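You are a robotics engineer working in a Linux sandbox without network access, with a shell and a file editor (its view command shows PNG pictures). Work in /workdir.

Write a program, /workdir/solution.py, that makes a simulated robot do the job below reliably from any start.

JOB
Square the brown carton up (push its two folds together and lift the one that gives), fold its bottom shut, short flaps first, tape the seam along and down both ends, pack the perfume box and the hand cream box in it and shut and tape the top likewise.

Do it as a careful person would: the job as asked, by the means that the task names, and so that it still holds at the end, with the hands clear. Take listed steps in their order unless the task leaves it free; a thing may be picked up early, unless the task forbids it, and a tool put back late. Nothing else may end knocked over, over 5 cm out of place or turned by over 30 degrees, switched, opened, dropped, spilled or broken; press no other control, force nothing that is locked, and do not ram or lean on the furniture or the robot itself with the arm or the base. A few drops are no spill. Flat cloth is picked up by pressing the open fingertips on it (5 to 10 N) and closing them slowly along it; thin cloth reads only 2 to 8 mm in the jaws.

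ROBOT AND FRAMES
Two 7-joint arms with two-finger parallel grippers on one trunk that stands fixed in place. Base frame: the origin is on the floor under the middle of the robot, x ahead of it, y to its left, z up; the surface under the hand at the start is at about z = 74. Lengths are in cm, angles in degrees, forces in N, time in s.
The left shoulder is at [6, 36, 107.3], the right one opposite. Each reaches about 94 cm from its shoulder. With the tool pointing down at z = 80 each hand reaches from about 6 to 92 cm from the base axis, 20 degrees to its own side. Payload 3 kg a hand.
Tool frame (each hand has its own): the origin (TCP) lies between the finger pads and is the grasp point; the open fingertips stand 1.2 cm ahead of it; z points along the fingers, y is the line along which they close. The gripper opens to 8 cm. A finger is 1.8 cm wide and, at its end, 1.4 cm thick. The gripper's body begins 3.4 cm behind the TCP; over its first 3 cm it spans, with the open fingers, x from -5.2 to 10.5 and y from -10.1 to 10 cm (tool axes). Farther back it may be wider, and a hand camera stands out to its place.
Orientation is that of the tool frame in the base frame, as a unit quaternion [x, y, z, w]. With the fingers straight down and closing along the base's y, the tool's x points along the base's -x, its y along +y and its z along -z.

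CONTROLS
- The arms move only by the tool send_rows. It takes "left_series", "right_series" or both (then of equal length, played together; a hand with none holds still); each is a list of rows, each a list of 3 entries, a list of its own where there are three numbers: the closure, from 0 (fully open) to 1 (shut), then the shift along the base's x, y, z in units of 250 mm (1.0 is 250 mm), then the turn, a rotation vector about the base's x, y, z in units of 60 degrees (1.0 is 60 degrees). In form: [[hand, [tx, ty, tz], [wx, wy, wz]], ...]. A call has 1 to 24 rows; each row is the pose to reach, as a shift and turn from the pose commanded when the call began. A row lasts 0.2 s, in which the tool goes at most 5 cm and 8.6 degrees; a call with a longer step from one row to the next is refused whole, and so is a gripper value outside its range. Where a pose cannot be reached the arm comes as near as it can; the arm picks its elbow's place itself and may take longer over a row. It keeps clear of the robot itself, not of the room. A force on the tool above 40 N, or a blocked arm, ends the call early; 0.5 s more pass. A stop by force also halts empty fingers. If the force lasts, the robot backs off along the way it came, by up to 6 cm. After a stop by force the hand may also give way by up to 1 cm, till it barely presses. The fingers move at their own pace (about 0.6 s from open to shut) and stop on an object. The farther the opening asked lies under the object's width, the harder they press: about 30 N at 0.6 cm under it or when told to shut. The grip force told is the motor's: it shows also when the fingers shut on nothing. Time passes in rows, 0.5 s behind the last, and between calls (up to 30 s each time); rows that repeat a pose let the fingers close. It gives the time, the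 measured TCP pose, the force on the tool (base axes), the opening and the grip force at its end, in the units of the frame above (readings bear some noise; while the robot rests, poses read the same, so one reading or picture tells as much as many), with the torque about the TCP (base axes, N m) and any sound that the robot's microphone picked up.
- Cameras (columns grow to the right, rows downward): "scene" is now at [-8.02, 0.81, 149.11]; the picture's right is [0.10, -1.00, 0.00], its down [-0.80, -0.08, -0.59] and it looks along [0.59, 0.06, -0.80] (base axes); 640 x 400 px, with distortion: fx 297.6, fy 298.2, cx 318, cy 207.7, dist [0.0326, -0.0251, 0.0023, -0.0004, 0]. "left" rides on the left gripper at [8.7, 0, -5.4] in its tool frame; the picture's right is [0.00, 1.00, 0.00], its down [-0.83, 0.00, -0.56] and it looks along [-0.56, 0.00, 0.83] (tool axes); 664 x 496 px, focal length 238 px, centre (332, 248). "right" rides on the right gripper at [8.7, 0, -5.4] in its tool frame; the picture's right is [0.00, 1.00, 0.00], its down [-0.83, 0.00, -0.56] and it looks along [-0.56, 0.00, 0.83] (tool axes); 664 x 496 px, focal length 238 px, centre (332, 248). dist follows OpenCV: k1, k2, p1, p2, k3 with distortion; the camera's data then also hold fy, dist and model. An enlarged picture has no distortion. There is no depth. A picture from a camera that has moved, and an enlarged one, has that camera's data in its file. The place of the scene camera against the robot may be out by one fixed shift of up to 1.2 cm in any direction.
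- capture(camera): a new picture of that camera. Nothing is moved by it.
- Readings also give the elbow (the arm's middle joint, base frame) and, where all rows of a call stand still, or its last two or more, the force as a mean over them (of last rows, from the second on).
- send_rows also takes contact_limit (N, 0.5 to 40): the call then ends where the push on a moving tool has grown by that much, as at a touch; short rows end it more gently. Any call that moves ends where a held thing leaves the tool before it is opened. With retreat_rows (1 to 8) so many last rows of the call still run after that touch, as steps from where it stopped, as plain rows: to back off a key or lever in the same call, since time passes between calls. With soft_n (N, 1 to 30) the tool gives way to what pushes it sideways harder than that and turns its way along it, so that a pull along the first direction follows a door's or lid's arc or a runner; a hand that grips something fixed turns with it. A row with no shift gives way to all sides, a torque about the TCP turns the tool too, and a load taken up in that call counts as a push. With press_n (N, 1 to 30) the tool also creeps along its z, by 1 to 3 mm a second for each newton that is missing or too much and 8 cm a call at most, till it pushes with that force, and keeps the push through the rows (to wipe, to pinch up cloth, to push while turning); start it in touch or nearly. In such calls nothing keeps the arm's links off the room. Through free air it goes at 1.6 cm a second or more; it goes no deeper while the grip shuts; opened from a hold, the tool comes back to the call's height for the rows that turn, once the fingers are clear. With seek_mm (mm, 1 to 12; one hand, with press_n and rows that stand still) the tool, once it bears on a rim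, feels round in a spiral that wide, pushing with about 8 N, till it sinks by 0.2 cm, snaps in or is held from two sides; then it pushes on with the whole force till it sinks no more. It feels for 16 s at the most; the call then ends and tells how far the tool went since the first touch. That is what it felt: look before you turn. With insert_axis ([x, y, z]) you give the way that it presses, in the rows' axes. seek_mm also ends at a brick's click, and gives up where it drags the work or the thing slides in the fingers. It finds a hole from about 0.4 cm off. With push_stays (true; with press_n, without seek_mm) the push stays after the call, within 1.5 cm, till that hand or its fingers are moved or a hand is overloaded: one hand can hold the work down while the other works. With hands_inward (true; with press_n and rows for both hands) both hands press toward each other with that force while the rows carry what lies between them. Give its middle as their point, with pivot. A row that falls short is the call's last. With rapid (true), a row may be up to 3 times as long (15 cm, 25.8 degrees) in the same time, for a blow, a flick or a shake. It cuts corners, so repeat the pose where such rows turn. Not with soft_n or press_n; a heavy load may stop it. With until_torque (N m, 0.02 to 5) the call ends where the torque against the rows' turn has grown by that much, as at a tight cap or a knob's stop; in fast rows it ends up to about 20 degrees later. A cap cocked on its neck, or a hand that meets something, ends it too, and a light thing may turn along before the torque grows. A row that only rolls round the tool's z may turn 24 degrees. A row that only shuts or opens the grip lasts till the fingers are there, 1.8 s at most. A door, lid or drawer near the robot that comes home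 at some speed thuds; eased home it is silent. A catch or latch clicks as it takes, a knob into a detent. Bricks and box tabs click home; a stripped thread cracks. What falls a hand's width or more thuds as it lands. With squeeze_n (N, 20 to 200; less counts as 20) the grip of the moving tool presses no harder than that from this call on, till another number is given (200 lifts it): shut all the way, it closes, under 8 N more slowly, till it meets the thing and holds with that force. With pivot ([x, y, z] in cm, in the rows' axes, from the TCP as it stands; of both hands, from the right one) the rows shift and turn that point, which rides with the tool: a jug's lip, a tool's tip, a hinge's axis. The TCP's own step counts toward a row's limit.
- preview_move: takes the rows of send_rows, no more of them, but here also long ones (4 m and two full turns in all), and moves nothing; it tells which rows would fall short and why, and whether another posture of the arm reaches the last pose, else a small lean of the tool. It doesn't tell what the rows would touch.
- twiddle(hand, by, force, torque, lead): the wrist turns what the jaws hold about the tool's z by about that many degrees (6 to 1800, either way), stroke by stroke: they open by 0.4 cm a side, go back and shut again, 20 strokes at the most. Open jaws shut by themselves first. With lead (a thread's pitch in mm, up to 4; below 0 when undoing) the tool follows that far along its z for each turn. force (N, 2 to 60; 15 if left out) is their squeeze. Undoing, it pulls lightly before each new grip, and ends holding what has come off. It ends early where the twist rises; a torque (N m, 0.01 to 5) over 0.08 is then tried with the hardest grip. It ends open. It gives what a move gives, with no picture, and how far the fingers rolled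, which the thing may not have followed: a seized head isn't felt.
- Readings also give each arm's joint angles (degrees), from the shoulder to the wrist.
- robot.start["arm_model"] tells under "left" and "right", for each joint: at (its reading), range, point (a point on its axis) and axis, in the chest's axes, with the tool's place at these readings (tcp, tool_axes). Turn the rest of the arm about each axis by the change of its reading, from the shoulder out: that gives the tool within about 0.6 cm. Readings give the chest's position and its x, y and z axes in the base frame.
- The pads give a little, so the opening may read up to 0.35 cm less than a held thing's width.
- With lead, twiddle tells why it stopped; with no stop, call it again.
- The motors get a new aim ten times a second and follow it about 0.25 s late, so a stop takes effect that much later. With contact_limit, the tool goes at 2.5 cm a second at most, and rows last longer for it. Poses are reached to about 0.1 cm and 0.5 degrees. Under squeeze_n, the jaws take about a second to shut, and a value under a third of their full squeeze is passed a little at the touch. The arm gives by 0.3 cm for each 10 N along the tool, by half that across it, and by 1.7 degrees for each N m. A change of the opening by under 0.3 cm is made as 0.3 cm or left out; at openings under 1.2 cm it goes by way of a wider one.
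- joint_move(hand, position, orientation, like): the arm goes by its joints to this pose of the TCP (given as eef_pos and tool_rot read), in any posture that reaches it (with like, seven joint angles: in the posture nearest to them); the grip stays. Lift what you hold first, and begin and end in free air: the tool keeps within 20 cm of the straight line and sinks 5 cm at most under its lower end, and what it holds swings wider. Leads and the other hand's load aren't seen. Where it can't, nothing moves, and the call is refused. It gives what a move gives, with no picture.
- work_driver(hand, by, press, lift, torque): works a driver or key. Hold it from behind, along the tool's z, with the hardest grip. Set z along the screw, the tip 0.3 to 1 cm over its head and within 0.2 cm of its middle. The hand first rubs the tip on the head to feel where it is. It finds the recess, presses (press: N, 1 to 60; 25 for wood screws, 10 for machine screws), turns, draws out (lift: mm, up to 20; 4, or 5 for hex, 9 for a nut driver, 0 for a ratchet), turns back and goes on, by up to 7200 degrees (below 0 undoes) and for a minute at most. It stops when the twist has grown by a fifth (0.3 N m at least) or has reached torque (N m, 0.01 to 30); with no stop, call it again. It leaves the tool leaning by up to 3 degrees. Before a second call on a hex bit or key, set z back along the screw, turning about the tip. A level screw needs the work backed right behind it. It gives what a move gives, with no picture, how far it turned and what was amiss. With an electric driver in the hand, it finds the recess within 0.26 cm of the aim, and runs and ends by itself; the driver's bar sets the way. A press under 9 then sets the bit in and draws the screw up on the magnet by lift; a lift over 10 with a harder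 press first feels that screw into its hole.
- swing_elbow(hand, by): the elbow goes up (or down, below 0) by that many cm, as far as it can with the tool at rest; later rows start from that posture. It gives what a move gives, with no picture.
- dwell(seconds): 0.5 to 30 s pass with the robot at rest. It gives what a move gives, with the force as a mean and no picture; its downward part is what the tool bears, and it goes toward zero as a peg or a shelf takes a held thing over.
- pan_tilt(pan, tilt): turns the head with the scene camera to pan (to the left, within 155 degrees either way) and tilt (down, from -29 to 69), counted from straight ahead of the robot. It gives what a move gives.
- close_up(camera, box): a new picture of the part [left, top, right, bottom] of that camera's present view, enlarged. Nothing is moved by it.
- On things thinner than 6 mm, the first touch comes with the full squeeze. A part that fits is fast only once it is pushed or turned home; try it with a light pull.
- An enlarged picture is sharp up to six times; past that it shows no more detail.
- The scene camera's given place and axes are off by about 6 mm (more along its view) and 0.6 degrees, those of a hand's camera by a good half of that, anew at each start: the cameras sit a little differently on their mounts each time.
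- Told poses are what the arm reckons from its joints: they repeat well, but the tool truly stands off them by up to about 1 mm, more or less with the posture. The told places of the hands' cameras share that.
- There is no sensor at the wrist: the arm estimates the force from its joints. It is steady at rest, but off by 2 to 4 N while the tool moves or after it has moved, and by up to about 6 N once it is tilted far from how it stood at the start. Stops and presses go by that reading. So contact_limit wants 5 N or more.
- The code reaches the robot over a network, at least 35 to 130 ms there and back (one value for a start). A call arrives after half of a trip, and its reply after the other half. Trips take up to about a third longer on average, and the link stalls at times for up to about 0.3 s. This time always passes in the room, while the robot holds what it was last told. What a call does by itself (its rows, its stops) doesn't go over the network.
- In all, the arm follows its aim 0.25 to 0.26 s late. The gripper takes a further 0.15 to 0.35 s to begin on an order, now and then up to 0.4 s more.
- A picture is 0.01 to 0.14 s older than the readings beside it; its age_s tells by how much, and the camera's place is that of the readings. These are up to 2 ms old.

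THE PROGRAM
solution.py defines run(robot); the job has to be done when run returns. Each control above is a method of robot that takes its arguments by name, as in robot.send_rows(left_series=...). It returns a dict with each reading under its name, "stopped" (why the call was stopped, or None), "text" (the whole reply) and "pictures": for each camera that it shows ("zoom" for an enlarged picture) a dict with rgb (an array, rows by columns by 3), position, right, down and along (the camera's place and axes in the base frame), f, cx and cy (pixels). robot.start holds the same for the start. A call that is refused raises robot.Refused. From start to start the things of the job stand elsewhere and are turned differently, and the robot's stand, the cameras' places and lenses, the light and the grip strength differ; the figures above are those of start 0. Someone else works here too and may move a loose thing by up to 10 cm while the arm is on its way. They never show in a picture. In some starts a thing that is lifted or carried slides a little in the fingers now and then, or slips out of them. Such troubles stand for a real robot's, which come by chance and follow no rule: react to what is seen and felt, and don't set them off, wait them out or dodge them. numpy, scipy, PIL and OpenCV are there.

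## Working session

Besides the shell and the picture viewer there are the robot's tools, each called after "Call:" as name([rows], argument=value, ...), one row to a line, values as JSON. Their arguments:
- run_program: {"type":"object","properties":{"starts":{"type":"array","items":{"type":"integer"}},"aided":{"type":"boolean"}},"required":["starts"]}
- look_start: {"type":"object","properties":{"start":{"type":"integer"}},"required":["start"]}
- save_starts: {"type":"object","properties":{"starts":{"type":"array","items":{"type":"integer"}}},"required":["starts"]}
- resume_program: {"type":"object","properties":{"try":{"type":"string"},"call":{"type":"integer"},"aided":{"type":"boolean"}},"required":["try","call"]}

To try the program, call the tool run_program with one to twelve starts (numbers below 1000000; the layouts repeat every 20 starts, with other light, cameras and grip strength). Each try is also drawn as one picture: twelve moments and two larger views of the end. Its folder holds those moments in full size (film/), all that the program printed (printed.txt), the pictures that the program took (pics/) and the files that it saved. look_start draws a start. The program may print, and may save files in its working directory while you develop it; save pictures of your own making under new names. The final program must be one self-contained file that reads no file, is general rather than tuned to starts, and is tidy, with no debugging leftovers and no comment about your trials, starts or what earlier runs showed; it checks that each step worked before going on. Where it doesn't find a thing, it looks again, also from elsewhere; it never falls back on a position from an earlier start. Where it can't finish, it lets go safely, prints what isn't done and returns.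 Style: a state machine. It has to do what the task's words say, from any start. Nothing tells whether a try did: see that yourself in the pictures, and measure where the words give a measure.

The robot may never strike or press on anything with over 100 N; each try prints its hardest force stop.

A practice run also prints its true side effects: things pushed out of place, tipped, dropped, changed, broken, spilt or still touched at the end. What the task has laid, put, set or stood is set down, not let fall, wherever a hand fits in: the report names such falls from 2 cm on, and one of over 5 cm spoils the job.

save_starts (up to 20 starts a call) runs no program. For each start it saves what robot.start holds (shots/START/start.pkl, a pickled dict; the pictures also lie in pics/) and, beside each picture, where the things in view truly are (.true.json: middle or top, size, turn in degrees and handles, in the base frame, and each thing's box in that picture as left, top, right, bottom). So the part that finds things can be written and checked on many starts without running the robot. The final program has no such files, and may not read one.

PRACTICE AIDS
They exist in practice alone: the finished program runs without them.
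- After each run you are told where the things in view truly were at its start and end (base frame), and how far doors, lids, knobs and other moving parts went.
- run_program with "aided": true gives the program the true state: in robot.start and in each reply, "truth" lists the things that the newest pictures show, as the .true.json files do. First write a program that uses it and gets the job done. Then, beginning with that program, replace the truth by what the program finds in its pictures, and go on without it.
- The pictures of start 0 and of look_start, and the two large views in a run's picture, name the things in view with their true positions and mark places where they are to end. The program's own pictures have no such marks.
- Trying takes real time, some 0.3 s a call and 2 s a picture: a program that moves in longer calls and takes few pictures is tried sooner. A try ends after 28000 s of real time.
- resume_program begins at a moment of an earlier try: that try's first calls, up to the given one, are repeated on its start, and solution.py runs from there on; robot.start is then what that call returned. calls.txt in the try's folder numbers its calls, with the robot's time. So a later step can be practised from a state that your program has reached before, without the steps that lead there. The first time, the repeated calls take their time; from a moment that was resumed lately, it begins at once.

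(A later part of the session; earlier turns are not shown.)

```bash
cd /workdir; cat dev/src/30_poses.py; cat dev/src/38_roller.py
```

```text
# ---------------------------------------------------------------- where the hands go

FOLD_YAW = 245.0        # the carton's direction while its short flaps are folded and while it is packed
FOLD_GAP = 1.3          # how far outside the flat carton's folds the fingers come down


def drag_pose(hand, middle, line_yaw, height):
    """Shut fingers on the flat carton, on either side of a middle point, cameras outward."""
    outward = line_yaw + (180 if hand == 'left' else 0)
    p = middle + heading(outward) * 10
    to_shoulder = np.append(SHOULDER[hand][:2] - p[:2], 0)
    R = tool(outward, yaw_of(to_shoulder), float(np.clip(3 * (np.linalg.norm(to_shoulder) - 75), 10, 20)))
    return Pose(np.array([p[0], p[1], TABLE + height]) - R[:, 2] * TIP, R)


def fold_pose(hand, flat, place, lean):
    """The inner edge of the shut fingertips at a place in one of the flat carton's folds."""
    R = tool(flat.yaw - 180, flat.yaw + (180 if hand == 'left' else 0), lean)
    return Pose(place - R @ [PAD * SIDE[hand], 0, TIP], R)


def fold_slide(angle):
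    """How far the carton is slid to the right as it opens, so that the hands stay apart."""
    return np.interp(angle, [40, 42, 46, 72], [0, 0.3, 1, 11])


def fold_place(flat, angle):
    """Where the right fold is when the short walls stand at this angle."""
    arc = heading(angle) * WIDTH
    return flat.at(LENGTH - FLAT_HALF + arc[0] + fold_slide(angle), 0, TABLE + CARD + arc[1])


def opening_pose(hand, flat, angle, bite):
    """A hand on its fold of the opening carton, pushed in by bite."""
    if hand == 'right':
        return fold_pose(hand, flat, fold_place(flat, angle) - bite * flat.along, 6)
    place = flat.at(fold_slide(angle) + bite - FLAT_HALF, 0, TABLE + np.interp(angle, [40, 44], [0.35, 1.1]))
    return fold_pose(hand, flat, place, np.interp(angle, [50, 62, 84], [6, 12, 28]))


class Tumble(namedtuple('Tumble', 'half near far half_height side height roll dip')):
    """A quarter turn of the carton, pinched between both hands; its near face goes up.

    half: half the distance between the pinched walls. near, far, half_height: the carton's outline
    round its middle, seen along the pinch. side, height: where the fingers touch, toward the robot
    and up from the middle. roll, dip: how the hands are turned at first and how far they point down.
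    """
    CLOSURE = 0.625

    def pose(self, hand, start, end, share, gap, lift):
        """start and end are spots whose yaw points from the left hand to the right one."""
        spot = start.toward(end, share)
        axis, near = spot.along, -spot.across
        tip = turn(axis, -90 * share)
        foot = min((tip @ (near * a + Z * b))[2] for a in (self.near, -self.far)
                   for b in (-self.half_height[0], self.half_height[1]))
        outward = spot.yaw + (180 if hand == 'left' else 0)
        R = turn(axis, self.roll) @ tool(outward + 180, outward, 90 - self.dip)
        p = heading(outward) * (self.half + gap) + near * self.side + Z * self.height - R @ [PAD, 0, TIP]
        return Pose(spot.at(z=TABLE - foot + lift) + tip @ p, tip @ R)


STAND_UP = Tumble(HALF_LENGTH + 0.05, OPEN_END, OPEN_END, (HALF_WIDTH, HALF_WIDTH), 1.2, 3.4, 30, 7)
ONTO_END = Tumble(HALF_WIDTH, HALF_LENGTH, HALF_LENGTH, (OPEN_END, SHUT_END), 4.5, 1.5, 30, 10)
ONTO_BOTTOM = Tumble(HALF_WIDTH, OPEN_END, SHUT_END, (HALF_LENGTH, HALF_LENGTH), 4.2, 5.0, 90, 15)


def flap_pose(hinge, outward, angle, radius, gap, R, edges, face=1):
    """Fingertip edges against a flap that leans inward by angle: on its outer face (1) or inner (-1)."""
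    c, s = math.cos(math.radians(angle)), math.sin(math.radians(angle))
    along, normal = Z * c - heading(outward) * s, face * (heading(outward) * c + Z * s)
    edges = np.array(edges) @ R.T
    return Pose(hinge + along * (radius - edges.mean(0) @ along)
                + normal * (CARD / 2 + gap - (edges @ normal).min()), R)


def short_flap_pose(hand, spot, middle, angle, gap=0.0, radius=None):
    """The inner finger of an open hand on a short flap; middle is the height of the walls' middle."""
    outward = spot.yaw + (180 if hand == 'left' else 0)
    hinge = spot.at(SIDE[hand] * (LENGTH + CARD) / 2, 0, middle + SHORT_WALL / 2)
    radius = radius or np.interp(angle, [0, 70, 135], [5.5, 4.5, 3.6])
    edges = [[0, SIDE[hand] * y, TIP] for y in (4.0, 5.4)]
    return flap_pose(hinge, outward, angle, radius, gap, tool(spot.yaw - 90, outward, 15), edges)


def long_flap_pose(hand, spot, middle, angle, gap=0.0, radius=None, face=1):
    """Both fingers of an open hand on a long flap."""
    outward = spot.yaw + 90 * SIDE[hand]
    hinge = spot.at(0, SIDE[hand] * (WIDTH + CARD) / 2, middle + LONG_WALL / 2)
    radius = radius or np.interp(angle, [0, 90], [5.5, 4.4])
    for lean in range(25 if face > 0 else 15, -1, -1):
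        pose = flap_pose(hinge, outward, angle, radius, gap, tool(outward, outward, lean),
                         [[-PAD, 0, TIP], [PAD, 0, TIP]], face)
        if in_reach(hand, pose):
            break
    return pose


def holding_pose(spot, along, z, lean):
    """The open left hand with a finger on each long flap, its lowest edge at z."""
    R = tool(spot.yaw - 25, spot.yaw - 25, lean)
    p = spot.at(along) - R[:, 2] * TIP
    return Pose(np.array([p[0], p[1], z - (R @ [PAD, 0, TIP])[2]]), R)


def sliding_pose(spot, point, camera, lean):
    """Fingertips on a point of a thing; the point and the camera's yaw are given in the thing's frame."""
    R = tool(spot.yaw + camera, spot.yaw + camera, lean)
    return Pose(spot.at(*point[:2], TABLE + point[2] + PAD * abs(R[2, 0])) - R[:, 2] * TIP, R)


def gun_grip_pose(gun):
    return Pose(gun.at(*GUN_GRIP[:2], TABLE + GUN_HEIGHT / 2), tool(gun.yaw + 180))


def gun_raising(gun, slide=0.0):
    """Poses that tip the gun up over its nose, so that the grip never bears it level, and turn the hand about."""
    start, poses = gun_grip_pose(gun.moved(-slide)).p, []
    for share in np.linspace(0, 1, 21):
        rise, run, _ = heading(90 - 80 * share)
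        height = (GUN_NOSE - GUN_GRIP[0] + slide) * rise + GUN_HEIGHT / 2 * run + 0.3 + 3 * share ** 3
        yaw = np.interp(share, [0, 0.7], [gun.yaw, -90])
        poses.append(Pose(np.append(start[:2], TABLE + height), turn(Z, yaw) @ turn(Y, 80 * share) @ tool(180)))
    return poses


def gun_flipping(gun):
    """Poses that hang a face-down gun from its handle's end, swing it past the vertical and lay it down face up."""
    end = GUN_HANDLE_X[0] + 1.7
    length = GUN_NOSE - end

    def pose(along, height, lean):
        return Pose(gun.at(end + along, -GUN_GRIP[1], TABLE + height), tool(gun.yaw, gun.yaw, lean))
    sinking = [pose((length + 2) * run, length * rise + 3.2 * run, 45 * rise ** 2)
               for run, rise, _ in map(heading, np.linspace(72, 0, 13))]
    return [pose(0, 2.7, 0), pose(9, length + 2.5, -15), pose(9, length + 2.5, 45)] + sinking


def gun_axes(spot, angle):
    """The gun's axes over the seam; angle is that of its nose below the way along the seam."""
    c, s = math.cos(math.radians(angle)), math.sin(math.radians(angle))
    return np.column_stack([c * spot.along - s * Z, -s * spot.along - c * Z, spot.across])


def roller_pose(spot, along, z, angle):
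    """The right hand's pose that puts the gun's roller at this place over the seam."""
    axes = gun_axes(spot, angle)
    return Pose(spot.at(along, 0, z) + axes @ (GUN_GRIP - GUN_ROLLER), axes @ tool(180))


def roller_place(pose):
    return pose.p + pose.R @ tool(180).T @ (GUN_ROLLER - GUN_GRIP)


def box_pose(name, box, floor=TRAY_FLOOR - TABLE):
    """The left hand on a box's sides, camera toward the box's yaw and tilted up to clear the carton's rim."""
    return Pose(box.at(0.6, 0, TABLE + floor + GOODS[name][2] - 0.8), tool(box.yaw, box.yaw + 180, 18))


# ---------------------------------------------------------------- room on the table

def hand_points():
    fingers = [[x, y, z] for x in (-0.9, 0.9) for y in (-1.6, 0, 1.6) for z in (TIP, -1.5)]
    body = [[x, y, z] for x in (-1.9, 1.9) for y in np.linspace(-10.1, 10.1, 7) for z in (-3.4, -7, -11)]
    blocks = [[x, y, z] for x in (-5.3, 7.3, 10.8) for y in (-2, 2) for z in (-4.8, -8.5)]
    wrist = [heading(a) * r + Z * z for a in range(0, 360, 45) for r, z in ((4.4, -11), (4.6, -16), (5.6, -21))]
    return np.array(fingers + body + blocks + wrist, float)


HAND_POINTS = hand_points()
Obstacle = namedtuple('Obstacle', 'spot half radius height')


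def points_of(poses):
    return np.vstack([HAND_POINTS @ R.T + p for p, R in poses])


def gripping_points(name, box):
    """What the open hand takes up round a box."""
    pose = box_pose(name, box)
    return np.vstack([points_of([pose]), block((-PAD, PAD), (-5.2, 5.2), [TIP]) @ pose.R.T + pose.p])


def forearm_points(hand, pose):
    """The underside of the forearm, which runs level from the wrist when the arm is stretched."""
    wrist = pose.p - WRIST * pose.R[:, 2]
    forearm = Spot(*wrist[:2], yaw_of(SHOULDER[hand] - wrist))
    return np.array([forearm.at(along, across, wrist[2] - depth)
                     for along, depth in ((9, 7), (16, 6), (24, 4)) for across in (-5, 0, 5)])


def outline(spot, half_along, half_across):
    steps = np.linspace(-1, 1, 13)
    rim = [(a, b) for a in steps for b in (-1, 1)] + [(a, b) for a in (-1, 1) for b in steps]
    return np.array([spot.at(a * half_along, b * half_across) for a, b in rim])


def furnish(leaflet, goods, gun):
    """The obstacles on the table, by name. The tray lies under the middle of the goods."""
    first, second = goods.values()
    tray = Spot((first.x + second.x) / 2, (first.y + second.y) / 2, yaw_of(first.at() - second.at()))
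    things = {name: [Obstacle(goods[name], np.array(size[:2]) / 2, 0, TRAY_FLOOR - TABLE + size[2])]
              for name, size in GOODS.items()}
    things['tray'] = [Obstacle(tray, np.array(TRAY_SIZE[:2]) / 2, 0, TRAY_SIZE[2] + 1.5)]
    things['leaflet'] = [Obstacle(leaflet.moved(8), (8, 21), 0, 26)] if leaflet else []
    things['gun'] = [Obstacle(gun.moved(*GUN_ROLL[:2]), (0, 0), GUN_ROLL_RADIUS, GUN_HEIGHT),
                     Obstacle(gun.moved(10.5, -3, -29), (4, 0), 2.2, GUN_HEIGHT),
                     Obstacle(gun.moved(-8.9, GUN_GRIP[1]), (6.4, 0), 1.2, 4.2)]
    return things


class Room(namedtuple('Room', 'edge things')):
    """The table's near edge and what stands on it; tells where there is room to work."""

    def round_carton(self, carton, stage, *without):
        """The room with the carton standing in it, and without the named things."""
        bounds = [(solid.min(0), solid.max(0)) for solid in carton_model(*stage)]
        parts = [Obstacle(carton.moved(*(low + high)[:2] / 2), (high - low)[:2] / 2, 0, high[2]) for low, high in bounds]
        return Room(self.edge, {**self.things, **dict.fromkeys(without, []), 'carton': parts})

    def clearance(self, points):
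        """The least distance of these points (..., n, 3) from anything on the table."""
        least = np.inf
        for spot, half, radius, height in itertools.chain(*self.things.values()):
            local = (points - spot.at()) @ np.column_stack([spot.along, spot.across])
            beside = np.linalg.norm(np.maximum(np.abs(local) - half, 0), axis=-1) - radius
            above = points[..., 2] - TABLE - height
            distance = np.where(np.maximum(beside, above) < 0, np.maximum(beside, above),
                                np.hypot(np.maximum(beside, 0), np.maximum(above, 0)))
            least = np.minimum(least, distance.min(-1))
        return least

    def roomiest(self, points, wish, xs, ys, enough=2.5, pull=0.05):
        """The place for points (given round the origin) that has room and lies near the wished one."""
        grid = np.array([[x, y, 0] for x in xs for y in ys], float)
        room = np.minimum(self.clearance(grid[:, None] + points), enough)
        return grid[np.argmax(room - pull * np.linalg.norm(grid[:, :2] - wish[:2], axis=1)), :2]

    def station(self):
        """Where the carton stands while it is closed, turned over and packed."""
        x = max(55.5, self.edge + 11)
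        line = Spot(0, 0, FOLD_YAW)
        poses = [STAND_UP.pose(hand, line, line, 1, gap, 0) for hand in HANDS for gap in (0, 2.5)]
        poses += [short_flap_pose(hand, line, TABLE + SHUT_END, 160) for hand in HANDS]
        poses += [ONTO_BOTTOM.pose(hand, Spot(0, 0, 273), Spot(0, 0, 285), share, gap, 0)
                  for hand in HANDS for share in (0, 1) for gap in (0, 2.5)]
        points = np.vstack([points_of(poses)] + [outline(Spot(0, 0, yaw), HALF_LENGTH + 1, HALF_WIDTH + 1)
                                                 for yaw in (195, 220, 245)])
        return Spot(*self.roomiest(points, (x, -13), [x], np.arange(-15, -8.9)), FOLD_YAW)

    def squaring_points(self, flat):
        tube = flat.moved(fold_slide(90) + 1 - WIDTH / 2)
        poses = [opening_pose(hand, flat, *way) for hand in HANDS for way in ((2, -FOLD_GAP), (84, 0))]
        poses += [STAND_UP.pose(hand, tube, tube, 0, gap, 0) for hand in HANDS for gap in (0, 3)]
        return np.vstack([points_of(poses), outline(flat, FLAT_HALF, OPEN_END)])

    def squaring_spot(self, station):
        """Where the flat carton should lie so that the hands can open it and pick it up."""
        xs, ys = np.arange(max(self.edge + 9, 43), max(self.edge + 14, 65)), np.arange(-25, -3.9)
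        spots = [Spot(*self.roomiest(self.squaring_points(Spot(0, 0, yaw)), station, xs, ys), yaw)
                 for yaw in (250, 260, 270, 280)]
        return max(spots, key=lambda spot: min(self.clearance(self.squaring_points(spot)), 2.5)
                   - 0.05 * spot.distance(station) - 0.02 * abs(spot.yaw - 268))

    def drag_path(self, start, goal):
        """Spots through which the flat carton can be slid and turned to its goal."""
        count = max(2, math.ceil(abs(goal.yaw - start.yaw) / 10))
        path = [start]
        for share in np.arange(count) / count:
            wish = start.toward(goal, share)
            if share == 0 and abs(goal.yaw - start.yaw) < 15:
                continue
            xs = [x for x in np.arange(-8, 8.1) + path[-1].x if self.edge + 9 < x] or [self.edge + 10]
            points = outline(Spot(0, 0, wish.yaw), FLAT_HALF, OPEN_END)
            path.append(Spot(*self.roomiest(points, wish, xs, np.arange(-8, 8.1) + path[-1].y, 2.0), wish.yaw))
        return path + [goal]

    def route(self, model, start, goal):
        """Spots through which a thing can be slid round the others, found by a wave that spreads from the goal."""
        points, steps = np.vstack([solid[::5] for solid in model]), np.array([3, 3, 15])
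        cells = np.stack(np.meshgrid(*(np.arange(-n, n + 1) for n in (15, 21, 16)), indexing='ij'), -1)
        goal = goal.facing(start.yaw, 360)
        spots = cells * steps + goal
        turned = np.array([points @ turn(Z, yaw).T for yaw in spots[0, 0, :, 2]])
        room = self.clearance(turned + (spots * [1, 1, 0] + Z * TABLE)[..., None, :])
        room = np.minimum(room, spots[..., 0] - self.edge - 8)
        toll = 1 + 0.1 * np.linalg.norm(cells, axis=-1) + 3 * np.maximum(3 - room, 0) ** 2
        cost = np.where(cells.any(-1), np.inf, 0)
        for _ in range(50):
            cost = np.minimum(cost, toll + minimum_filter(cost, 3))
        route, cell = [start], np.rint((np.array(start) - goal) / steps)
        while cell.any():
            around = np.abs(cells - cell).max(-1) <= 1
            if not np.isfinite(cost[around]).any():
                raise Trouble('there is no way back across the table')
            cell = cells[around][cost[around].argmin()]
            route.append(Spot(*(cell * steps + goal)))
        return route if len(route) > 1 else [start, goal]

    def stroke(self, route, point):
        """The hand that can follow a point of a thing farthest along its route, and its poses.

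        Where the point is out of reach, the fingers press a little nearer to the robot.
        """
        def follow(hand, swivel, lean, nearer):
            poses, gaps, camera = [], [], Leg.MIDDLE_YAW[hand] + swivel - route[0].yaw
            for spot in route:
                pose = sliding_pose(spot, point - heading(-route[0].yaw) * nearer, camera, lean)
                gap = self.clearance(np.vstack([points_of([pose]), forearm_points(hand, pose)]))
                if (abs(swivel + spot.yaw - route[0].yaw) > 120 or not in_reach(hand, pose)
                        or pose.p[1] * SIDE[hand] > 14 or gap < 0.5):
                    break
                poses.append(pose)
                gaps.append(min(gap, 3))
            return len(poses) + (np.mean(gaps or 0) - abs(lean) / 15 - abs(swivel) / 300 - 2 * nearer) / 5, hand, poses
        ways = itertools.product(HANDS, range(-120, 121, 15), (0, 12, -12, 20, -20), (0, 2.2))
        _, hand, poses = max((follow(*way) for way in ways), key=lambda stroke: stroke[0])
        if len(poses) < 2:
            raise Trouble('neither hand has room there')
        return hand, poses


# ---------------------------------------------------------------- taping

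class Roller:
    """Leads the gun's roller round the carton.

    A way is (along the seam from its middle, height over the top, angle of the gun's nose).
    On the walls a hard push levers the jaws apart, so they act as a spring: there the roller
    is sent ever deeper into the wall to keep its push up.
    """

    NEAR = HALF_LENGTH + GUN_ROLLER_RADIUS
    FAR = -NEAR
    TOP = GUN_ROLLER_RADIUS

    def __init__(self, arms, carton, top):
        self.arms, self.carton, self.top = arms, carton, top
        self.slide = 0.0        # how much farther the gun stands out of the hand than planned
        self.wall = self.NEAR   # where the near wall is felt

    def pose(self, along, height, angle):
        pose = roller_pose(self.carton, along, self.top + height, angle)
        return pose.by(self.slide * pose.R[:, 0])

    def roll(self, *ways, step=0.5):
        self.arms.move('right', [self.pose(*way) for way in ways], step=step, hold=2)

    def lag(self):
        """How far the roller is held back from its aim, along the seam."""
        return (roller_place(self.arms.pose('right')) - roller_place(self.arms.aim['right'])) @ self.carton.along

    def go_behind(self):
        """Carry the gun round the carton's far corner and behind its far wall, well over the table."""
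        def beside(along, across):
            return self.pose(self.FAR - along, TABLE + 11 - self.top, 100).by(across * self.carton.across)
        self.arms.move('right', [beside(-1.5, 15), beside(0, 12.5), beside(1.6, 10.5), beside(2.2, 0)])

    def feel(self, level, reach, step):
        """Lower the roller on a level face; where it stops tells how far the gun has slid in the fingers."""
        if not self.arms.touch('right', -Z, reach, step):
            raise Trouble('the roller met nothing')
        self.slide = roller_place(self.arms.pose('right'))[2] - level - GUN_ROLLER_RADIUS

    def check_grip(self):
        self.feel(TABLE, 11, 0.2)
        self.roll((self.FAR - 2.2, -6.5, 100), step=2)
        if abs(self.slide) > 1:
            raise Trouble('the tape gun has slid in the fingers')

    def climb_far_wall(self):
        """The gun stays upright here: leaning in, its frame would meet the top edge before the roller met the wall."""
        far = self.FAR
        self.roll((far - 1, -6.5, 94))
        free = self.lag()
        self.roll((far + 0.6, -6.5, 86), (far + 1.7, -6.5, 86))
        if free - self.lag() < 0.2:
            raise Trouble('the roller did not meet the far wall')
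        self.roll((far + 3.5, -1.8, 86), step=0.4)
        self.roll((far + 2.2, -0.5, 90), (far + 1.3, 1.0, 94), (far + 1.0, 2.8, 98), (far + 2.5, 2.8, 98))

    def start_seam(self):
        self.feel(self.top, 2.8, 0.08)
        self.roll((self.FAR + 2.5, self.TOP - 0.12, 98), (-5, self.TOP - 0.12, 98))

    def finish_seam(self):
        self.roll((0, self.TOP - 0.17, 108), (5, self.TOP - 0.25, 120), (9, self.TOP - 0.3, 130), step=1)

    def descend_near_wall(self):
        near, top = self.NEAR, self.TOP
        self.roll((near - 1.6, top - 0.3, 140), (near - 0.8, top - 0.25, 145), (near + 0.6, top - 0.5, 150),
                  (near + 1.5, -0.5, 155), (near + 1.5, -1.7, 158))
        free, opening = self.lag(), self.arms.opening('right')
        for self.wall in np.arange(near + 0.5, near - 2, -0.25):
            self.roll((self.wall, -1.7, 158), step=0.25)
            if self.lag() - free > 0.24 or self.arms.opening('right') - opening > 0.06:
                return self.roll((self.wall - 0.35, -5.5, 158), step=0.4)
        raise Trouble('the roller did not meet the near wall')

    def cut(self):
        """Tilt the gun until its blade meets the wall and the tape snaps."""
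        self.arms.heard('snap')
        tilts = ((146, 0.7), (139, 0.85), (134, 0.9), (130, 0.9), (126, 0.9), (122, 0.8), (135, 1.7), (128, 1.8))
        for angle, deeper in tilts:
            self.roll((self.wall - deeper, -5.5, angle))
            if self.arms.heard('snap'):
                break
        else:
            print('the cut was not heard')
        self.roll((self.NEAR + 2.5, -5.5, 125), step=1)

    def go_aside(self):
        pose = self.pose(self.NEAR + 2.5, -5.5, 125).by(12 * self.carton.across)
        self.arms.move('right', [pose, pose.by(4 * (self.carton.across - self.carton.along))])
```

```bash
cd /workdir; sed -n 1,290p dev/src/40_job.py
```

```text
# ---------------------------------------------------------------- the job

class Job:
    """The state machine. Each state is a method that returns the next state.

    A working state first names the stages in which it may leave the carton. Then inspect
    sees which of them it is in, and picks the state that follows from there.
    """

    VISITS = {'inspect': 99, 'place_flat': 10, 'recover': 10, 'pack': 6, 'take_gun': 7, 'tape': 7, 'fetch_gun': 20,
              'set_carton': 8, 'check_box': 10}
    PARTS = ['square the carton up', 'shut its bottom', 'tape its bottom', 'pack the perfume box',
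             'pack the hand cream box', 'shut its top', 'tape its top']

    def __init__(self, robot):
        self.arms, self.eyes = Arms(robot), Eyes(robot)
        self.room = self.station = self.carton = self.view = None
        self.stage, self.expected = FLAT, {}
        self.gun_home, self.gun_away, self.roller = None, False, None
        self.packed, self.box_is, self.box_home, self.askew = [], 'outside', None, False
        self.done, self.visits, self.failures = set(), Counter(), 0

    def run(self):
        state = self.survey
        while state:
            state = self.step(state)

    def step(self, state):
        name = state.__name__
        self.visits[name, self.stage.stance] += 1
        if self.visits[name, self.stage.stance] > self.VISITS.get(name, 4):
            return self.give_up
        try:
            state, self.failures = state(), 0
        except Trouble as trouble:
            print('%s: %s' % (name, trouble))
            self.failures += 1
            state = self.recover if self.failures < 3 else self.put_down
        return state

    @property
    def middle(self):
        """The height of the middle of the walls."""
        return TABLE + MIDDLE_HEIGHT[self.stage.stance]

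    @property
    def top(self):
        return self.middle + SHUT_END

    @property
    def solids(self):
        return placed(carton_model(*self.stage), self.carton)

    @property
    def taping_spot(self):
        """Where the gun can follow the seam."""
        return self.station._replace(yaw=np.interp(self.station.x, [56, 65], [205, 189]))

    def expect(self, spot, **change):
        self.expected[self.stage._replace(**change)] = spot

    # ---- looking and deciding

    def survey(self):
        self.arms.park()
        edge, leaflet, goods, self.gun_home, self.carton = self.eyes.survey()
        self.room = Room(edge, furnish(leaflet, goods, self.gun_home))
        self.station = self.room.station()
        self.expect(self.carton)
        return self.place_flat

    def inspect(self):
        self.arms.park()
        self.stage, seen, self.view = self.eyes.carton(self.expected)
        planned = self.expected[self.stage]
        seen = seen.facing(planned.yaw)
        self.carton = seen._replace(yaw=planned.yaw) if seen.near(planned, 3, 3.5) else seen
        self.expected = {self.stage: self.carton}
        return self.decide()

    def decide(self):
        stance, short, long = self.stage
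        if self.gun_away:
            return self.fetch_gun
        if stance == 'flat':
            return self.place_flat
        if stance == 'lying':
            return self.check_walls
        if stance == 'on end':
            return self.turn_onto_bottom
        if stance == 'upright' and len(self.packed) < len(GOODS):
            if long != SPREAD:
                return self.open_top
            return self.pack if self.box_is == 'outside' else self.check_box
        if long in (SPREAD, 0):
            return self.check_short_flaps if short else self.fold_short_flaps
        return self.check_tape if long == 90 else self.take_gun

    def check_walls(self):
        angle, seen = wall_angle(self.view, self.carton)
        self.stage, self.carton = self.stage._replace(short=angle), seen._replace(yaw=self.carton.yaw)
        if angle < 77:
            return self.square
        self.done.add('square the carton up')
        return self.stand_up

    def check_short_flaps(self):
        """The long flaps jam on short flaps that stand up too far."""
        down = min(short_flap_angles(self.view, self.carton, self.middle - TABLE)) > 78
        return self.fold_long_flaps if down else self.fold_short_flaps

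    def check_tape(self):
        """Look at the seam and the near wall from the head, and at the far wall from the right hand."""
        seam, near, far = tape_points(self.carton, self.top)
        self.arms.closure['right'] = 0.0
        lookout = Pose(self.carton.at(-HALF_LENGTH - 4.5, 0, self.top + 5), tool(self.carton.yaw - 180))
        self.arms.move('right', [lookout.at_height(106), lookout])
        behind = self.eyes.take('right')
        self.arms.park('right')
        end = 'bottom' if self.stage.stance == 'bottom up' else 'top'
        self.done.add('shut its ' + end)
        if min(self.view.share('tape', seam), self.view.share('tape', near), behind.share('tape', far)) > 0.8:
            self.done.add('tape its ' + end)
        elif self.visits['check_tape', self.stage.stance] < 3:
            print('the tape on the %s has gaps' % end)
            return self.take_gun
        return self.turn_onto_end if end == 'bottom' else self.report

    # ---- opening the flat carton

    def place_flat(self):
        """Press on the flat carton with both hands and slide it toward where it can be opened."""
        arms, room = self.arms, self.room
        goal = room.squaring_spot(self.station)
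        flat = self.carton = self.carton.facing(goal.yaw, 360)
        if flat.near(goal, 2.5, 5) and room.clearance(room.squaring_points(flat)) > min(
                1.0, room.clearance(room.squaring_points(goal)) - 0.7):
            return self.square
        path = [spot for spot in room.drag_path(flat, goal) if abs(spot.yaw - flat.yaw) < 72]
        line = 270 - (path[-1].yaw - flat.yaw) / 2
        offset = turn(Z, -flat.yaw) @ heading(line - 90) * 4

        def pose(hand, spot, height):
            return drag_pose(hand, spot.at(*offset[:2]), line + spot.yaw - flat.yaw, height)
        arms.closure = dict.fromkeys(HANDS, 1.0)
        arms.both(pose, [(flat, 22), (flat, 9)])
        if not self.look_at_flat(flat).near(flat, 2, 5):
            return self.place_flat
        arms.both(pose, [(flat, 1.9)], step=1)
        arms.both(pose, [(flat, 1.3)], step=0.3, hold=6, press_n=7)
        sunk = {hand: pose(hand, flat, 0).p[2] - arms.aim[hand].p[2] for hand in HANDS}
        arms.both(lambda hand, spot: pose(hand, spot, -sunk[hand]), [(spot,) for spot in path],
                  step=1.2, hold=1, press_n=7)
        self.expect(path[-1])
        arms.both(pose, [(path[-1], 9)])
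        self.look_at_flat(path[-1])
        return self.place_flat

    def look_at_flat(self, guess):
        self.carton = self.eyes.from_hands(HANDS, 'carton', flat_model(), guess)
        self.expect(self.carton)
        return self.carton

    def square(self):
        """Push the folds together, lift the right one, and bend the walls past square so that they stay."""
        arms, first = self.arms, self.stage.short
        flat = self.carton if self.stage == FLAT else self.carton.moved(WIDTH / 2 - fold_slide(first))

        def apart(hand, lift):
            return opening_pose(hand, flat, first, -FOLD_GAP).up(lift)
        arms.closure = dict.fromkeys(HANDS, 1.0)
        arms.both(apart, [(20 - first / 7,), (8,)])
        if self.stage == FLAT:
            if not self.look_at_flat(flat).near(flat, 1, 2):
                return self.place_flat
            flat = self.carton
        for angle in (30, 60, 90):
            self.expect(flat.moved(fold_slide(angle) - WIDTH / 2), stance='lying', short=angle)
        arms.sync()
        arms.both(apart, [(8,), (1.5,)])
        arms.both(apart, [(0,)], step=0.4, hold=2)

        def pose(hand, angle):
            return opening_pose(hand, flat, angle, np.interp(angle, [2, 8, 20, 35], [0.7, 0.6, 0.15, 0.0]))
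        arms.both(pose, [(first,)], step=0.3, hold=3)
        for angles in ([3, 4, 6, 8, 10, 13, 16, 20, 25, 30, 35, 40], range(42, 85, 2)):
            arms.both(pose, [(angle,) for angle in angles if angle > first], hold=2)

        def swing_walls(start, end, count, rise, **options):
            arms.sync('right')
            arms.move('right', [arms.aim['right'].by(fold_place(flat, angle) - fold_place(flat, start))
                                .up((start - angle) * rise) for angle in np.linspace(start, end, count)], **options)
        arms.move('right', [arms.aim['right'].up(-0.35)], hold=2, brace=True)
        arms.move('left', [arms.aim['left'].by(3 * Z - 2 * flat.along)], step=1, brace=True)
        arms.move('left', [fold_pose('left', flat, flat.at(-FLAT_HALF - 3, 0, TABLE + 18), 0)], hold=2, brace=True)
        swing_walls(86, 130, 22, 0, hold=2, press_n=14)
        arms.call('dwell', seconds=14)
        swing_walls(132, 90, 16, 0.04, hold=1)
        return self.inspect

    # ---- turning the carton

    def tumble(self, tumble, goal, stance, pinch_yaw):
        arms, start, end = self.arms, self.carton.moved(yaw=pinch_yaw), goal.moved(yaw=pinch_yaw)
        self.expect(goal, stance=stance, short=0, long=0)

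        def pose(hand, share, gap, lift):
            return tumble.pose(hand, start, end, share, gap, lift)
        arms.closure = dict.fromkeys(HANDS, Tumble.CLOSURE)
        arms.both(pose, [(0, 6, 12), (0, 2.5, 0)])
        arms.sync()
        arms.both(pose, [(0, -0.3, 0)], step=0.5, hold=3)
        arms.both(pose, [(share, -0.3, 1.2) for share in np.linspace(0, 1, 19)], step=1.5, hold=2)
        arms.both(pose, [(1, -0.3, 0.1)], step=0.4, hold=2)
        arms.both(pose, [(1, 2, 0.1)], step=0.5)
        arms.both(pose, [(1, 5, 12)])

    def stand_up(self):
        """Stand the open tube on its top flaps. The hands centre it, which tells the head's error."""
        goal = self.station._replace(yaw=np.interp(self.station.x, [53, 62], [FOLD_YAW, 262]))
        self.tumble(STAND_UP, goal, 'bottom up', 0)
        state = self.inspect()
        if self.stage.stance == 'bottom up' and self.eyes.calibrate(goal, self.carton, 1.5):
            self.carton = goal
        return state

    def turn_onto_end(self):
        self.tumble(ONTO_END, self.station._replace(yaw=183.0), 'on end', 90)
        return self.inspect

    def turn_onto_bottom(self):
        self.tumble(ONTO_BOTTOM, self.station._replace(yaw=195.0), 'upright', 90)
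        return self.inspect

    def swivel(self, goal, ways):
        """Close in on the carton's long sides by these ways, and turn it on the table between the hands."""
        arms, start = self.arms, self.carton
        arms.closure = dict.fromkeys(HANDS, 0.0)
        self.over_long_flaps()
        self.on_long_flaps([(ways[0][0], 3, 12), ways[0]])
        self.on_long_flaps(ways[1:], step=1.5)
        arms.both(lambda hand, spot: long_flap_pose(hand, spot, self.middle, *ways[-1]),
                  [(start.toward(goal, share),) for share in np.linspace(0, 1, 13)], step=1.5, hold=1)
        self.carton = goal

    def swivel_by_flaps(self, goal):
        self.expect(goal, long=0)
        self.swivel(goal, [(self.stage.long, 2.5)] + [(angle,) for angle in np.linspace(self.stage.long, 12, 6)])

    def set_carton(self):
        """Bring a carton that was pushed aside back for taping: first along its seam, then across and round."""
        start, goal = self.carton, self.taping_spot
        ahead = (goal.at() - start.at()) @ start.along
        if abs(ahead) < 1.2:
            self.expect(goal)
            self.swivel(goal, [(0, 2.5, -3.5), (0, 0.05, -3.5)])
            self.on_long_flaps([(0, 2.5, -3.5), (0, 3, 6)], step=1)
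            self.over_long_flaps()
            return self.inspect
        hand = 'left' if ahead > 0 else 'right'

        def pose(travel, *way):
            end = start.moved(SIDE[hand] * (LENGTH - WIDTH) / 2 + travel, 0, -90)
            return long_flap_pose(hand, end, self.middle, 0, *way)
        self.arms.closure[hand] = 0.0
        self.arms.move(hand, [pose(0, 3, 12).at_height(107), pose(0, 3, 8)])
        self.expect(start.moved(ahead))
        self.arms.ease(hand, [pose(0, 2.5, -3.5), pose(0, 0, -3.5), pose(ahead, 0, -3.5), pose(ahead, 2.5, -3.5)])
        return self.inspect

    def over_long_flaps(self):
        """Both hands stand upright over the long sides, so that the elbows stay in."""
        self.arms.play({hand: [Pose(self.carton.at(0, 17 * SIDE[hand], 107), tool(yaw))]
                        for hand, yaw in zip(HANDS, (180, 260))})

    def on_long_flaps(self, ways, face=1, **options):
        self.arms.both(lambda hand, *way: long_flap_pose(hand, self.carton, self.middle, *way, face=face),
                       ways, **options)

    # ---- shutting an end

    def fold_short_flaps(self):
        """Fold both short flaps far past level and hold them there, so that they stay down."""
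        def pose(hand, *way):
            return short_flap_pose(hand, self.carton, self.middle, *way)
        self.expect(self.carton, short=FOLDED)
        self.arms.closure = dict.fromkeys(HANDS, 0.0)
        self.arms.both(pose, [(0, 2.5, 13), (0, 2.5)])
```

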